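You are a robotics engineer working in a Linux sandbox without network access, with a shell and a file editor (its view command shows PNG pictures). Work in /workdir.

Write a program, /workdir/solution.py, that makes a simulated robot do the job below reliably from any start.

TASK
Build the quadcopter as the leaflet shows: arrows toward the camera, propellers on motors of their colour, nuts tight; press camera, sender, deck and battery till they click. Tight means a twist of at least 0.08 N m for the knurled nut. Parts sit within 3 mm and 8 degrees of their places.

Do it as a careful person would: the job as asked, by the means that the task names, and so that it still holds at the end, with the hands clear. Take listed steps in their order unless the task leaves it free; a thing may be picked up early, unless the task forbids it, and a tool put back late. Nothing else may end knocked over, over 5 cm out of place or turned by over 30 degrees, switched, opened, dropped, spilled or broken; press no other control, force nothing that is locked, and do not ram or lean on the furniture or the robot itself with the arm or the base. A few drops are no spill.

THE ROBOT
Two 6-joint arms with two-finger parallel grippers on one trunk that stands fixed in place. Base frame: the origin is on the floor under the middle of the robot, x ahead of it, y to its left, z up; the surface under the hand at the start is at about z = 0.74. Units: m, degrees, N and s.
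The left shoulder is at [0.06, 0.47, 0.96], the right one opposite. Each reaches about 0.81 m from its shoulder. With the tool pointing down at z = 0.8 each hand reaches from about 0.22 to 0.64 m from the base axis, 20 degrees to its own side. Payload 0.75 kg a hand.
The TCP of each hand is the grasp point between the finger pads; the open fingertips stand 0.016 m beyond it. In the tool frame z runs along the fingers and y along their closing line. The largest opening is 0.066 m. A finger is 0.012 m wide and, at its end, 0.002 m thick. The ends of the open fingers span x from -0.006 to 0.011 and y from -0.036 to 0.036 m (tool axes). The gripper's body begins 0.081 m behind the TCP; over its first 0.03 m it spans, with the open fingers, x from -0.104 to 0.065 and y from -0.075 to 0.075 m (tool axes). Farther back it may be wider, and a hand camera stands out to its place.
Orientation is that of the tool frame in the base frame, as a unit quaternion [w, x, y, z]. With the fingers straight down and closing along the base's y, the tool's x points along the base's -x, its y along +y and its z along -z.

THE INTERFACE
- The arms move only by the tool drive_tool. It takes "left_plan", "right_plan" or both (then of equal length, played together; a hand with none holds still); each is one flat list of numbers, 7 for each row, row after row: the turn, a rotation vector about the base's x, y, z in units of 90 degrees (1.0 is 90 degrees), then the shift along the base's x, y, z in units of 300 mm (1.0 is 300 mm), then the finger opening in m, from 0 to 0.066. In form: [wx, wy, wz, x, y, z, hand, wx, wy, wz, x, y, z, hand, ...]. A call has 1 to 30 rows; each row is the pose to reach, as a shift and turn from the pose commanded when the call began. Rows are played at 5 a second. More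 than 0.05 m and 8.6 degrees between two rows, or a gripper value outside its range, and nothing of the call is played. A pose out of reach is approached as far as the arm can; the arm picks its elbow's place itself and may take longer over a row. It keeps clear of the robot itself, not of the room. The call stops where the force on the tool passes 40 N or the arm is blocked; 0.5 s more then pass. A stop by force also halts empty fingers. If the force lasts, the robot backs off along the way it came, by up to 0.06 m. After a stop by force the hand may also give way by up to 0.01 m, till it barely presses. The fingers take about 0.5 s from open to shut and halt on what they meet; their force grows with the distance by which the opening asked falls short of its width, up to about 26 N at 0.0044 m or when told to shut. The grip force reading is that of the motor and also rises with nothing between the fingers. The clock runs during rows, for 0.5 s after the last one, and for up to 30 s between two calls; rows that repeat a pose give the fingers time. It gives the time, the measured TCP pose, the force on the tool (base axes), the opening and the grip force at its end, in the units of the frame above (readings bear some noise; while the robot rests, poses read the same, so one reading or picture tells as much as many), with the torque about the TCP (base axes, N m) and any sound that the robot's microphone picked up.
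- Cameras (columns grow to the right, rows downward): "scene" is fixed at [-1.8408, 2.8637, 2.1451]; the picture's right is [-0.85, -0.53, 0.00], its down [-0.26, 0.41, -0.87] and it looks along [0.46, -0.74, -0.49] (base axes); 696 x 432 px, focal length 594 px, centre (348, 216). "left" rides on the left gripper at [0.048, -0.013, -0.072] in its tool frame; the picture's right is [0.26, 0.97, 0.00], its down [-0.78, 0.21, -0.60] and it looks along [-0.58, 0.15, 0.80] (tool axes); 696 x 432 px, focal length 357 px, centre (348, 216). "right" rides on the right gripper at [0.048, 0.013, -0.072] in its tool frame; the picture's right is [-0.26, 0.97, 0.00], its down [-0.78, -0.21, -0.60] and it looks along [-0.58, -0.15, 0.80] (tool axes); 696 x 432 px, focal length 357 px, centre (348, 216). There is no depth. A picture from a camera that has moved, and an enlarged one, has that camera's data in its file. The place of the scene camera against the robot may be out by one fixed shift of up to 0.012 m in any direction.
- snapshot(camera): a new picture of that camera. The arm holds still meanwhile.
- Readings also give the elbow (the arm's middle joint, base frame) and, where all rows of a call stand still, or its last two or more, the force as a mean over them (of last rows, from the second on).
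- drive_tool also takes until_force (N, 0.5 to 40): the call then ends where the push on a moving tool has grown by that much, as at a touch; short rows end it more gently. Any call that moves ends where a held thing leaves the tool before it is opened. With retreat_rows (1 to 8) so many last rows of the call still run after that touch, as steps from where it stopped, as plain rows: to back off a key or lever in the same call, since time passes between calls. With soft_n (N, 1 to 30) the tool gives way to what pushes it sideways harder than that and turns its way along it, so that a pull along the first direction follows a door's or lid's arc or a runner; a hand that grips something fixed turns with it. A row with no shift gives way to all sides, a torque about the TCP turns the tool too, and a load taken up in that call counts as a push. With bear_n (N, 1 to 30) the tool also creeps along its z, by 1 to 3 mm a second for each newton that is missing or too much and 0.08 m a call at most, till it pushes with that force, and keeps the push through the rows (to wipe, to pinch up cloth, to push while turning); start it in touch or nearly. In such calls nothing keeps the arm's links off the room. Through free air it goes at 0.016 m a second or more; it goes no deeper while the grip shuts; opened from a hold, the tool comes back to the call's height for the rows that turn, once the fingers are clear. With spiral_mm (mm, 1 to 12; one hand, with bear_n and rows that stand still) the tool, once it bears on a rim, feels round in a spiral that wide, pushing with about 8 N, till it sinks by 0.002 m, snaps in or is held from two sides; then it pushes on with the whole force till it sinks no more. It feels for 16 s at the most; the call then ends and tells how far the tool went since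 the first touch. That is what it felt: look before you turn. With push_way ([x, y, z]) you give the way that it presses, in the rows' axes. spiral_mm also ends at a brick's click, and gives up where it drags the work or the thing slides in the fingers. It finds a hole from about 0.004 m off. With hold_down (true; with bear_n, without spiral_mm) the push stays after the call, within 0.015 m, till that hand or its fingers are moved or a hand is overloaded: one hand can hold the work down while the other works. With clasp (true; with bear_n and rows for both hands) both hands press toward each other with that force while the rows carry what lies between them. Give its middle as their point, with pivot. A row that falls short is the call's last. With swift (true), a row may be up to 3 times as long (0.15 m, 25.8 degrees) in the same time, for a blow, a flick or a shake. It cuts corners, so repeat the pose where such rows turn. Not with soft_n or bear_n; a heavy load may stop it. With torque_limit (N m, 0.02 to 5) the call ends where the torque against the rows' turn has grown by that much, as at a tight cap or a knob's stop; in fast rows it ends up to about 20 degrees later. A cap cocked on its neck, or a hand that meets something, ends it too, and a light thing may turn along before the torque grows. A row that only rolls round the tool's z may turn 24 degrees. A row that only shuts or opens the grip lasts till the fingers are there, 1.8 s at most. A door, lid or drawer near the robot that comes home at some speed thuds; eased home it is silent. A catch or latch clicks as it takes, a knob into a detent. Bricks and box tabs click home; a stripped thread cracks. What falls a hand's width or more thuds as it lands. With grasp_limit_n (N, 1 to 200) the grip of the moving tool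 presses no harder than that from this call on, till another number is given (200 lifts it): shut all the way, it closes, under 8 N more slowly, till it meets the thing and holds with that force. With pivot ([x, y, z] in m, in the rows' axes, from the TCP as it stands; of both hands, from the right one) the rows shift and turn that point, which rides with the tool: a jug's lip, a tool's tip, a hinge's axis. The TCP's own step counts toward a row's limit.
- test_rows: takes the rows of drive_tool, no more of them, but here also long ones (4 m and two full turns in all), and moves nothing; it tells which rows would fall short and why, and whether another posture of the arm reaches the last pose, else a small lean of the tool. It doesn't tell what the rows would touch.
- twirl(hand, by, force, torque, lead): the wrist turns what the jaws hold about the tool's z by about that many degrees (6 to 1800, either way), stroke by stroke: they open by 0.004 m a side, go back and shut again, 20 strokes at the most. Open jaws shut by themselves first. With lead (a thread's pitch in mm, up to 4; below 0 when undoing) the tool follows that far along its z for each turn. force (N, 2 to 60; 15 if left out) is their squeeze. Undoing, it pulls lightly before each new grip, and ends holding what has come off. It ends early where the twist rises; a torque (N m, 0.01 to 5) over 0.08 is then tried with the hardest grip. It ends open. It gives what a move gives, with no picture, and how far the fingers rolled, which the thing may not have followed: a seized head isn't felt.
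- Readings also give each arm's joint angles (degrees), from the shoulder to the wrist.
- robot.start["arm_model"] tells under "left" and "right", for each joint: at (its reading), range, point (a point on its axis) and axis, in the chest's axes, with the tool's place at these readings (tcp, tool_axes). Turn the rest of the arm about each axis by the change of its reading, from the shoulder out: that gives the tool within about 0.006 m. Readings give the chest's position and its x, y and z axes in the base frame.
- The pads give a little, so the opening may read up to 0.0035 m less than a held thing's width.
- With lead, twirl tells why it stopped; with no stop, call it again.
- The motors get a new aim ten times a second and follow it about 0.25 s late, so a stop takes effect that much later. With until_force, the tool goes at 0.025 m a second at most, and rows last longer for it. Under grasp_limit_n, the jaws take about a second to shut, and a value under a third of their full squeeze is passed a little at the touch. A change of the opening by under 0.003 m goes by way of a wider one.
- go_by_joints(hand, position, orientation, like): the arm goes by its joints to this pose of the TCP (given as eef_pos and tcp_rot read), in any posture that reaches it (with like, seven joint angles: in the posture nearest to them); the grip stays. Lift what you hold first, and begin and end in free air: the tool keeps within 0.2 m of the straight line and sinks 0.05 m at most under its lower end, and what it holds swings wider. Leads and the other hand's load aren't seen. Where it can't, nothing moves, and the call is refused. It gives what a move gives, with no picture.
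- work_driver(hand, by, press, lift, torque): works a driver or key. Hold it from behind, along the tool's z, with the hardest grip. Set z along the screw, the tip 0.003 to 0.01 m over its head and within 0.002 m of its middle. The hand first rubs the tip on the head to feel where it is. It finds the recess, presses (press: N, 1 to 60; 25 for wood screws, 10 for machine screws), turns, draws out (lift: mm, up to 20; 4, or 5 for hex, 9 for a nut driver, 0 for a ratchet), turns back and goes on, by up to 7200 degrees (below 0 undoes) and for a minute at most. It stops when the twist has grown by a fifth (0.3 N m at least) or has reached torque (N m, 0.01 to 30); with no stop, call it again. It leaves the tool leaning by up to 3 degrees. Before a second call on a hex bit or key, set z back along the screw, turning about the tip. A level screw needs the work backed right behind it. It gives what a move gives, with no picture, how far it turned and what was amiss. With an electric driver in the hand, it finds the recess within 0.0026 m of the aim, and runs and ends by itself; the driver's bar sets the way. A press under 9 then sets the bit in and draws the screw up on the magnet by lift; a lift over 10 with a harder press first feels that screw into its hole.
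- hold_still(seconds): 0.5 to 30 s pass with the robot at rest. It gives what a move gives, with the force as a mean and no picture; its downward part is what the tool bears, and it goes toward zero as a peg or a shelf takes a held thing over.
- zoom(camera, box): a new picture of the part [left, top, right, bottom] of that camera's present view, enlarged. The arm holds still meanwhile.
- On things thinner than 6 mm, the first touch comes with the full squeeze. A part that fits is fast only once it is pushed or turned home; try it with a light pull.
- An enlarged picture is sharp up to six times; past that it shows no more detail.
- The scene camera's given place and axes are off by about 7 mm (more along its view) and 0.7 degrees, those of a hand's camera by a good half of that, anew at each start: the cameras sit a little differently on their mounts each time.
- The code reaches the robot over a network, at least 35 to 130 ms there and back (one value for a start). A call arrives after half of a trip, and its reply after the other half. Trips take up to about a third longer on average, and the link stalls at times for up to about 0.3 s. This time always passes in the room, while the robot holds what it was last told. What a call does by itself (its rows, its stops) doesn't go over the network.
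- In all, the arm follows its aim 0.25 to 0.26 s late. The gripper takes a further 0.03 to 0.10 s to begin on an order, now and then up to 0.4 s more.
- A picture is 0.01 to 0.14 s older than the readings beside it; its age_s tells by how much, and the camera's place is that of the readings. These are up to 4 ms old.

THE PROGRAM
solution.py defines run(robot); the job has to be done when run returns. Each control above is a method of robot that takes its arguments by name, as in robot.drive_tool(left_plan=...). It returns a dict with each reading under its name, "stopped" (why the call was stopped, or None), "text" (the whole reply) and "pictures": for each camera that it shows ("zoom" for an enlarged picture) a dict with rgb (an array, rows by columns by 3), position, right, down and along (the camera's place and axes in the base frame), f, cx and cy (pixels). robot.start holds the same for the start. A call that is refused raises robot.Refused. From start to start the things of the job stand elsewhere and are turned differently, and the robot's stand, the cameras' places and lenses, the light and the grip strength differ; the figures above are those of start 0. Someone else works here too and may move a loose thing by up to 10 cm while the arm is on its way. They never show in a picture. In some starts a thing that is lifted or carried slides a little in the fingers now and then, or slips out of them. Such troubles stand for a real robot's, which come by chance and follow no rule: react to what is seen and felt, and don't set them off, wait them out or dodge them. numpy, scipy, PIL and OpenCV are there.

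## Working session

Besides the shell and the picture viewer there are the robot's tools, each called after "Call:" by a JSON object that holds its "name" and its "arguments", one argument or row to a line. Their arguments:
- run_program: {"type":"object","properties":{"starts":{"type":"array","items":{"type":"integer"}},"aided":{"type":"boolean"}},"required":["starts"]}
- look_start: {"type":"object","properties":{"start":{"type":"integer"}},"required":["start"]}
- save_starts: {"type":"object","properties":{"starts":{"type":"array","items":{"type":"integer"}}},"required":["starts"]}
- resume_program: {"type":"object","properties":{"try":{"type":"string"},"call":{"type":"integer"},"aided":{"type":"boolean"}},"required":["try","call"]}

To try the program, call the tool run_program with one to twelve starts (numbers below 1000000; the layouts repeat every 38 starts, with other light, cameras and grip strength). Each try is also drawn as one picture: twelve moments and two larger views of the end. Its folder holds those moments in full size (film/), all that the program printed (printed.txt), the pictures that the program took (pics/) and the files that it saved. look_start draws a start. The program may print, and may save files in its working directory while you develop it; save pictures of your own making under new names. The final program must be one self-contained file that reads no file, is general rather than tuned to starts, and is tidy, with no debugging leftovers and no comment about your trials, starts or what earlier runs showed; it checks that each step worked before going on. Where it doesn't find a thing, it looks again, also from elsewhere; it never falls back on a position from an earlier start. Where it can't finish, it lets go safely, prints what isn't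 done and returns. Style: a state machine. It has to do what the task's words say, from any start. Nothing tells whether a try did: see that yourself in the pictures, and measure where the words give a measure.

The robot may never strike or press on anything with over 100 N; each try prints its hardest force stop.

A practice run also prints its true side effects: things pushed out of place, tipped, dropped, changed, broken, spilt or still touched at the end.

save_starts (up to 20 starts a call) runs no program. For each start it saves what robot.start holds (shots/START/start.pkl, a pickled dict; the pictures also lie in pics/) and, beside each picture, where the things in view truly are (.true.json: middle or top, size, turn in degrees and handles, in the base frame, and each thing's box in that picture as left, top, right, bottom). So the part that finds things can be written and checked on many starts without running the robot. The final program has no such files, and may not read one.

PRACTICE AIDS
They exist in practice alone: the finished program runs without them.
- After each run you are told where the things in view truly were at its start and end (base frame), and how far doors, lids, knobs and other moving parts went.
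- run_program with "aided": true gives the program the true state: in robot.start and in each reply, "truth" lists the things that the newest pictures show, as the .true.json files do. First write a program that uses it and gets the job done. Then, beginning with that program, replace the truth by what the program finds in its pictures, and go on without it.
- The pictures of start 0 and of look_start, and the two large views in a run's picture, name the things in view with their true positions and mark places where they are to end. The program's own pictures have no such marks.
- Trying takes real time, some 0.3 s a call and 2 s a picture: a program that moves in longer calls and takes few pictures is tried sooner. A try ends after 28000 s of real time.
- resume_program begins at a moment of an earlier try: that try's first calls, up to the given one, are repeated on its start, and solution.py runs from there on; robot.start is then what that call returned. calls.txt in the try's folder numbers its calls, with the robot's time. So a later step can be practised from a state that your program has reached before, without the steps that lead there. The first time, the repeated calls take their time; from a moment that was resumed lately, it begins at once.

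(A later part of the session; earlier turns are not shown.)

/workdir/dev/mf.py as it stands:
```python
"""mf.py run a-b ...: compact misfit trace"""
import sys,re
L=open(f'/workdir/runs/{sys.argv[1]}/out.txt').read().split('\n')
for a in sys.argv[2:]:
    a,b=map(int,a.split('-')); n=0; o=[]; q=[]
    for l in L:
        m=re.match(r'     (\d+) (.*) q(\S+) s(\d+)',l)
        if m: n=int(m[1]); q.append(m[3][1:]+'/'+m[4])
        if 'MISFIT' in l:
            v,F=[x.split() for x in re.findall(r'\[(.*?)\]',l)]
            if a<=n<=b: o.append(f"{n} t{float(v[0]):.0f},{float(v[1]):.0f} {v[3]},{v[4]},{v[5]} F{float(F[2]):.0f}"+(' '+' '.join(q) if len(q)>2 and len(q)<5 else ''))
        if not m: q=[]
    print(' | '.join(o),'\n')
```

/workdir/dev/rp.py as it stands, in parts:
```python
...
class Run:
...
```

```bash
cd /workdir/dev; python mf.py 021_start5 191-250 519-535 606-612; python mf.py 021_start2 514-560 840-874; python mf.py 021_start27 259-300 479-530; python mf.py 021_start3 103-160
```

```text
203 t1,1 -1.9,-1.6,-22.1 F2 | 205 t0,0 0.2,-0.4,-10.6 F2 | 207 t0,-0 0.5,-0.6,-9. F1 | 209 t0,-0 0.5,-0.6,-7.6 F2 | 211 t0,-0 0.2,-0.2,-5. F2 | 213 t0,0 0.3,-0.3,-4.5 F4 | 215 t0,-0 0.3,-0.3,-4.4 F5 | 217 t0,-0 0.2,-0.3,-4.4 F4 | 219 t0,0 -0.7,0.4,-4.2 F9 | 221 t0,0 -0.6,-0.,-4.3 F5 | 223 t0,0 -0.5,-0.2,-4.2 F5 | 225 t0,1 -1.6,0.6,-4.5 F5 | 227 t0,1 -1.4,0.3,-4.3 F6 | 229 t0,-0 0.3,-0.3,-4.4 F3 | 231 t0,0 0.,0.2,-4.3 F6 | 233 t0,0 -0.5,0.2,-4.4 F4 | 235 t-0,1 -1.6,-0.5,-4.5 F3 | 237 t-0,1 -1.8,-0.7,-4.4 F3 | 239 t-0,1 -2.1,-0.5,-4.3 F5 | 241 t-0,0 -0.5,-1.4,-4.3 F5 | 243 t-0,-0 -0.6,-1.2,-4.3 F4 | 246 t-0,0 -2.,0.,-23. F2 | 248 t0,0 -1.1,-0.1,-10.6 F2 | 250 t0,-0 -0.6,-0.6,-8.7 F1 

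532 t-1,-1 2.7,-2.1,-31. F2 | 534 t-1,-0 -0.1,-1.8,-20.5 F1 

607 t-5,29 1.9,0.3,-38.6 F1 .22/48 .44/118 .41/101 | 609 t0,1 -0.7,0.7,-27.7 F2 | 611 t0,1 -0.1,-0.6,-19.4 F2 

525 t1,-0 2.9,-0.2,-27.3 F0 | 527 t0,0 2.,-1.3,-17.4 F2 | 529 t0,0 1.1,-1.,-16.1 F4 | 531 t0,0 1.,-1.1,-16.1 F7 | 533 t0,1 1.,-1.1,-16.1 F5 | 535 t0,1 1.,-1.1,-16.2 F4 | 537 t0,1 0.4,-1.5,-16.2 F10 | 539 t0,1 0.4,-1.3,-16.3 F4 | 541 t0,1 0.7,-0.9,-15.9 F5 | 543 t1,1 0.3,-0.2,-15.7 F2 | 545 t1,1 -0.6,0.1,-15.4 F2 | 547 t1,2 -0.1,0.4,-14.3 F2 | 549 t1,2 -0.1,0.4,-13.8 F1 | 551 t1,1 0.1,0.3,-12.9 F2 | 553 t1,2 0.1,0.3,-11.5 F2 | 555 t1,2 0.1,0.1,-1.4 F1 | 557 t1,2 -0.,0.2,-0. F2 

852 t0,0 1.8,1.7,-19.1 F2 | 854 t-1,0 1.3,1.7,-7. F1 | 856 t-1,1 -0.1,1.8,-5.1 F1 | 858 t-1,0 0.1,1.4,-4.3 F5 | 860 t-1,0 0.1,1.5,-4.2 F6 | 862 t-1,0 0.,1.6,-4.1 F5 | 864 t-2,0 -0.1,1.7,-4.1 F5 | 866 t-3,-0 0.,1.7,-4. F6 | 868 t-2,5 1.4,4.4,-0.8 F3 .39/17 .43/16 .67/96 | 870 t-2,5 1.,4.4,-0.4 F7 .39/14 .39/16 .66/96 

271 t-0,-0 -0.6,-0.5,-22.1 F2 | 273 t-0,0 -1.4,-0.7,-9.8 F2 | 275 t-0,1 -1.2,0.,-8.8 F1 | 277 t-0,1 -0.4,0.2,-8.4 F0 | 279 t-0,1 0.2,0.4,-6.9 F1 | 281 t-0,1 0.6,1.,-5.1 F2 | 283 t-1,2 0.5,1.4,-4.2 F2 | 285 t-1,2 0.4,1.3,-4. F4 | 287 t-1,2 0.4,1.2,-3.9 F4 | 289 t-1,2 0.5,1.1,-3.9 F5 | 291 t-1,2 -0.3,0.6,-4. F6 | 293 t-1,2 0.4,0.7,-4. F4 | 295 t-1,2 0.6,0.7,-4. F6 | 297 t-2,2 0.1,0.4,-3.9 F10 | 299 t-2,2 -0.1,-0.9,-3.8 F1 

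491 t3,0 -2.8,1.3,-26.7 F3 .11/29 .46/139 .57/123 | 493 t-1,1 -0.4,-1.3,-26. F-3 | 495 t-1,-0 0.2,-0.2,-17.9 F0 | 497 t-1,-0 0.8,0.5,-15.9 F2 | 499 t-1,-0 0.7,0.3,-15. F5 | 501 t-1,-0 0.7,0.3,-15.1 F6 | 503 t-1,-0 0.7,0.2,-15.1 F6 | 505 t-1,-0 0.6,0.1,-15. F4 | 507 t-1,-0 0.5,-0.,-15.2 F6 | 509 t-0,-0 1.,0.5,-15.2 F2 | 511 t-0,-0 1.,0.6,-15.2 F3 | 513 t-0,-0 1.,0.5,-15.2 F4 | 515 t-0,-0 1.,0.5,-15.2 F6 | 517 t-0,0 -0.9,0.3,-15.2 F2 | 519 t-0,0 -0.9,0.5,-13.9 F2 | 521 t-0,-0 -0.7,0.4,-12.7 F2 | 523 t-0,-0 -0.8,0.4,-11.8 F2 | 525 t-0,-1 -0.6,0.5,-10.7 F2 | 527 t-0,-1 -1.,-0.1,0.4 F1 

117 t0,0 0.,0.2,-35.5 F1 | 119 t-0,-0 0.9,-1.9,-23.8 F1 | 121 t0,-0 1.2,-1.4,-21.5 F2 | 123 t0,-0 1.1,-0.7,-20.6 F2 | 125 t1,-0 0.6,-0.3,-18.9 F3 | 127 t0,-0 0.6,-0.4,-17. F2 | 129 t0,-0 0.4,-0.5,-10.5 F1 | 131 t0,-0 -0.3,0.3,-3.7 F7 | 133 t-0,-0 -0.2,0.3,-3.6 F5 | 135 t-0,-0 -0.2,0.3,-3.5 F5 | 137 t-0,-0 -0.2,0.3,-3.6 F5 | 139 t-0,-0 -0.1,0.2,-3.6 F3 | 141 t-1,0 0.,0.2,-3.5 F5 | 143 t-1,0 0.1,0.3,-3.5 F7 | 145 t-1,1 -0.1,0.4,-3.6 F7 | 147 t-2,1 0.1,-0.5,-4. F4 | 149 t-1,0 -0.1,0.4,-3.7 F2 | 151 t-1,0 -0.,0.4,-3.6 F8 | 153 t-2,1 -0.1,0.4,-3.8 F6 | 155 t-2,1 -0.1,0.4,-3.8 F7 | 157 t-1,1 -0.1,0.4,-3.7 F10 
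```

```bash
cd /workdir/dev; python sm.py 021_start0 -v | cut -c1-200; python rp.py 021_start7 3 520 829 830 886 829:frame 886:frame 810:nut
```

```text
== 021_start0 850 calls 1692s moves 28
 #0 begin    
 #75 frame l spot t0/0 g13/13    
 #96 power board l seat t0/0 g13/13 n6 [-0.3 -0.3 0.1 -0.2 0.2 -0.7]  
 #123 spacer l seat t1/0 g13/13 n7 [ 0.3 -0. -0.1 0. 0.3 -0.3]  
 #152 flight board l seat t1/0 g13/13 n9 [ 0. -0.3 -0.1 -0.1 0.1 -1.2]  
 #186 camera l seat t0/0 g13/13 n7 [-0.2 0.1 -0.1 0.1 -0. 0.2] snap 
 #215 sender l seat t1/0 g13/8 n8 [-0. 0.3 0.2 0.4 0.1 0.2] snap 
 #249 standoff l seat t0/1 g13/13 n9 [ 0.5 -0.1 -0.2 0.7 -0.4 -2.2]  
 #282 standoff l seat t0/0 g13/13 n9 [-0.6 -2. 0.2 -0.2 -0.3 0.5]  
 #316 standoff l seat t0/0 g13/13 n8 [-0.1 0.4 0.1 0.1 -0.4 0.3]  
 #346 standoff l seat t0/0 g13/13 n11 [ 0.9 -0.2 0.3 0.4 -0. -0.8]  
 #382 deck l seat t0/0 g13/13 n6 [-0.2 -0.4 0.1 -0. -0.4 -1.5] snap 
 #409 blue propeller r seat t0/0 g13/13 n7 [ 0.5 -0.5 -0. -0.2 -0.3 -0.3]  
 #440 green propeller r seat t0/0 g13/13 n13 [-0.2 -1.1 -0.2 -0.6 0.3 1.3]  
 #480 frame l spot t0/0 g13/13    
 #502 blue propeller r seat t0/0 g13/13 n8 [ 0.3 -0.2 0.5 0. -0.2 0.4]  
 #533 green propeller r seat t0/0 g13/13 n10 [ 0.3 0.4 -0.3 0. -0.2 -0.1]  
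 #569 nut r seat t0/0 g13/13 n4 [ 0.5 -0.3 0.3 -0.1 0.2 0.4]  
 #591 screw   twist 0.16   
 #630 nut r seat t0/0 g13/13 n6 [-0.3 -0.1 0. -0.1 0.3 0.1]  
 #659 screw   twist 0.14   
 #688 nut r seat t5/5 g13/13 n4 [ 0.9 -0.1 0.6 -0. -0.2 0.7]  
 #711 screw   twist 0.16 snap  
 #748 nut r seat t20/20 g13/13 n6 [ 0.6 -0.9 -0.3 0.9 1. -1. ]  
 #778 screw   twist 0.23 snap  
 #813 battery l seat t1/0 g13/13 n7 [-0.9 -0.7 -0.1 0.1 0. 0.1] snap 
 #843 check    
 #850 finish    The quadcopter is built.#850
```

View /tmp/m.png

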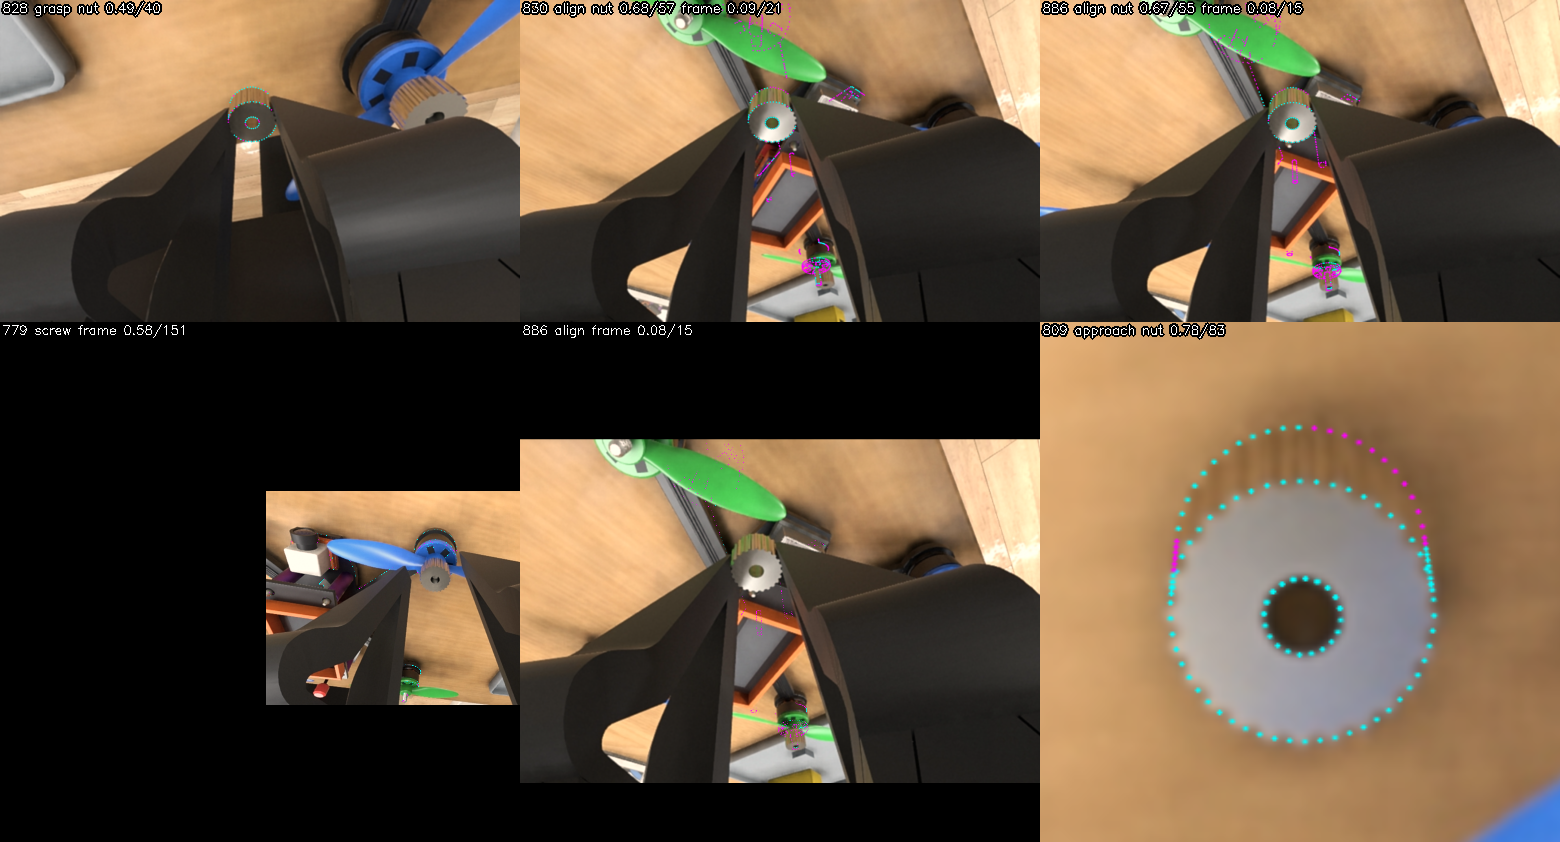

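```bash
cd /workdir/dev; cat rec.py; cat > /tmp/a.py <<'E'
from rp import *
r=Run('021_start7'); L=r.log
last=None
for i,e in enumerate(L):
    if i<770 or i>960: continue
    t=e.get('truth') or e.get('reply',{}).get('truth')
    if t:
        f=[x for x in t if 'frame' in x['name']]
        if f:
            s=(np.round(np.array(f[0]['centre'])*1000).tolist(),round(f[0]['yaw']))
            if s!=last: print(i,e['tag'],s)
            last=s
print(L[800].keys())
E
python /tmp/a.py 2>&1 || (cp /tmp/a.py a_tmp.py; python a_tmp.py; rm a_tmp.py); awk '/^#786 /,/^#895 /' ../runs/021_start7/out.txt | cut -c1-150
```

```text
import pickle, time, cv2, numpy as np, os
class Rec:
    """wraps robot; logs calls to log.pkl (appended) and pictures to img/"""
    def __init__(s,robot):
        s._r=robot; s.start=robot.start; s.Refused=robot.Refused; s._n=0; s._f=open('log.pkl','wb'); s._t=time.time(); s.tag=''
        os.makedirs('img',exist_ok=True); s._log('start',{},robot.start)
    def _log(s,name,kw,r):
        d={k:v for k,v in r.items() if k!='pictures'}
        d['pictures']={}
        for k,p in r.get('pictures',{}).items():
            fn=f'img/{s._n:04d}_{k}.jpg'; cv2.imwrite(fn,p['rgb'][...,::-1],[cv2.IMWRITE_JPEG_QUALITY,97,cv2.IMWRITE_JPEG_SAMPLING_FACTOR,cv2.IMWRITE_JPEG_SAMPLING_FACTOR_444])
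            d['pictures'][k]={a:b for a,b in p.items() if a!='rgb'}; d['pictures'][k]['file']=os.path.abspath(fn)
        pickle.dump(dict(n=s._n,name=name,kw=kw,r=d,wall=time.time()-s._t,tag=s.tag),s._f); s._f.flush(); s._n+=1
    def __getattr__(s,name):
        f=getattr(s._r,name)
        def g(**kw):
            r=f(**kw); s._log(name,kw,r); return r
        return g
def load(d):
    out=[]
    with open(d+'/log.pkl','rb') as f:
        while True:
            try: out.append(pickle.load(f))
            except Exception: return out
Traceback (most recent call last):
  File "/tmp/a.py", line 1, in <module>
    from rp import *
ModuleNotFoundError: No module named 'rp'
dict_keys(['n', 'name', 'kw', 'r', 'wall', 'tag'])
#786 choose 1500s
MOVE nut left cost 7.7 tilt 20 20 gaps 5.0 13.0 from [290.7  71.9 739.7] to [230.1  36.9 739.7] drag
#788 approach 1542s
     789 nut q0.62 s35 [-0.1 -0.  -0.  -0.   0.3 -0. ]
#790 grasp 1546s
     791 nut q0.49 s56 [-0.  -0.   0.1  0.1 -0.2  0. ]
     794 nut q0.54 s30 [-0.   0.   0.   0.1 -0.4  0. ]
#796 drag 1552s
#799 search 1576s
#807 choose 1589s
MOVE nut right cost 0.4 tilt 5 5 gaps 13.0 13.0 from [236.4  38.  740.4] to [ 291.5 -127.   783.2] seat
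#808 approach 1596s
     809 nut q0.78 s83 [ 0.1 -0.   3.7  0.8 -0.6 -0. ]
#810 grasp 1602s
     811 nut q0.73 s151 [ 0.1 -0.1  6.   0.   0.   0.3]
     813 nut q0.69 s71 [-0.1 -0.1  4.9 -0.3  0.2 -0. ]
     815 nut q0.68 s70 [-0.2 -0.   2.5  0.5 -0.3 -0. ]
GRASP: the fingers did not get round the nut
#816 recover 1616s
#818 choose 1624s
MOVE nut right cost 0.3 tilt 5 5 gaps 13.0 13.0 from [237.5  37.4 739.7] to [ 291.5 -127.   783.2] seat
#818 approach 1625s
     819 nut q0.73 s77 [ 0.1 -0.  -2.6  0.1  0.5 -0. ]
#820 grasp 1629s
     821 nut q0.50 s103 [ 0.   0.  -1.8 -0.1 -0.2  0.3]
     825 nut q0.59 s60 [-0.   0.   1.  -0.1 -0.2 -0. ]
     828 nut q0.49 s40 [ 0.2 -0.6 -0.  -0.2 -0.1 -0.1]
#829 carry 1638s
#830 align 1643s
     830 nut q0.68 s57 [ 0.2 -0.  -0.   0.   0.1  0. ]
     830 frame q0.05 s6 [ 0.   0.  -4.2  5.4 17.6  0. ]
     830 frame q0.09 s21 [ -0.3   0.2  11.8 -31.4  -5.4  -0.9]
ALIGN: the frame is not where it was
#831 recover 1644s
#831 choose 1644s
#831 search 1644s
     832 frame q0.09 s27 [ 0.2  0.8  0.6 -7.9 14.3 -0.4]
     834 frame q0.11 s22 [-0.9  1.4  0.8 -2.4  1.2  2.5]
     836 frame q0.04 s11 [ 1.  -0.1  1.4  9.2 -4.5 -1.5]
     838 frame q0.11 s19 [ 1.1 -0.8  1.5 -2.4  9.  -0.7]
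#839 survey 1663s
     841 frame q0.00 s0 [0. 0. 0. 0. 0. 0.]
     843 frame q0.00 s0 [0. 0. 0. 0. 0. 0.]
     845 frame q0.00 s0 [0. 0. 0. 0. 0. 0.]
     847 frame q0.00 s0 [0. 0. 0. 0. 0. 0.]
     849 frame q0.00 s0 [0. 0. 0. 0. 0. 0.]
     851 frame q0.09 s57 [ 3.3  2.7 -2.9 -5.7 -3.9 -5.5]
     853 frame q0.08 s41 [  2.2  -0.2   3.   -2.3 -12.3   3.2]
     855 frame q0.05 s11 [ 2.7  0.8  0.5 -8.  -4.8 -2.5]
     857 frame q0.00 s0 [0. 0. 0. 0. 0. 0.]
     859 frame q0.04 s9 [  0.   -1.1  -2.    1.9 -17.8   3.9]
     864 frame q0.00 s0 [0. 0. 0. 0. 0. 0.]
     866 frame q0.00 s0 [0. 0. 0. 0. 0. 0.]
     868 frame q0.00 s0 [0. 0. 0. 0. 0. 0.]
     870 frame q0.00 s0 [0. 0. 0. 0. 0. 0.]
     872 frame q0.00 s0 [0. 0. 0. 0. 0. 0.]
     874 frame q0.00 s0 [0. 0. 0. 0. 0. 0.]
     876 frame q0.09 s22 [  1.2   0.2   1.2  -0.4 -10.2   4.3]
     878 frame q0.49 s17 [-0.1  0.1  1.  -8.9 14.3 -2. ]
     880 frame q0.00 s0 [0. 0. 0. 0. 0. 0.]
     882 frame q0.00 s0 [0. 0. 0. 0. 0. 0.]
     884 frame q0.08 s22 [ 0.2  0.2 -1.5  5.3 -9.2 -1.4]
#885 choose 1730s
MOVE nut right cost 0.1 tilt 10 6 gaps 0.0 13.0 from [338.  -64.  971.3] to [ 284. -114.  783.] seat
#885 carry 1730s
#886 align 1734s
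     886 nut q0.67 s55 [-0.2  0.2  0.   0.   0.1  0.1]
     886 frame q0.04 s7 [ -0.1   0.1   5.6 -11.1 -12.4  -0.3]
     886 frame q0.08 s15 [ -0.1   0.1  12.7 -18.  -12.    0.2]
ALIGN: the frame is not where it was
#887 recover 1735s
#887 choose 1735s
#887 search 1735s
     888 frame q0.07 s17 [ 0.6  1.5 -0.5  2.5 -1.1 -2.8]
     890 frame q0.16 s34 [ 0.4 -0.9  0.1  3.7  0.7 -1.4]
     892 frame q0.02 s5 [-1.1  1.1  1.4  9.9 -0.2  3.2]
     894 frame q0.16 s25 [ 0.7  0.5  1.7  1.1 -5.3  0. ]
#895 survey 1756s
```

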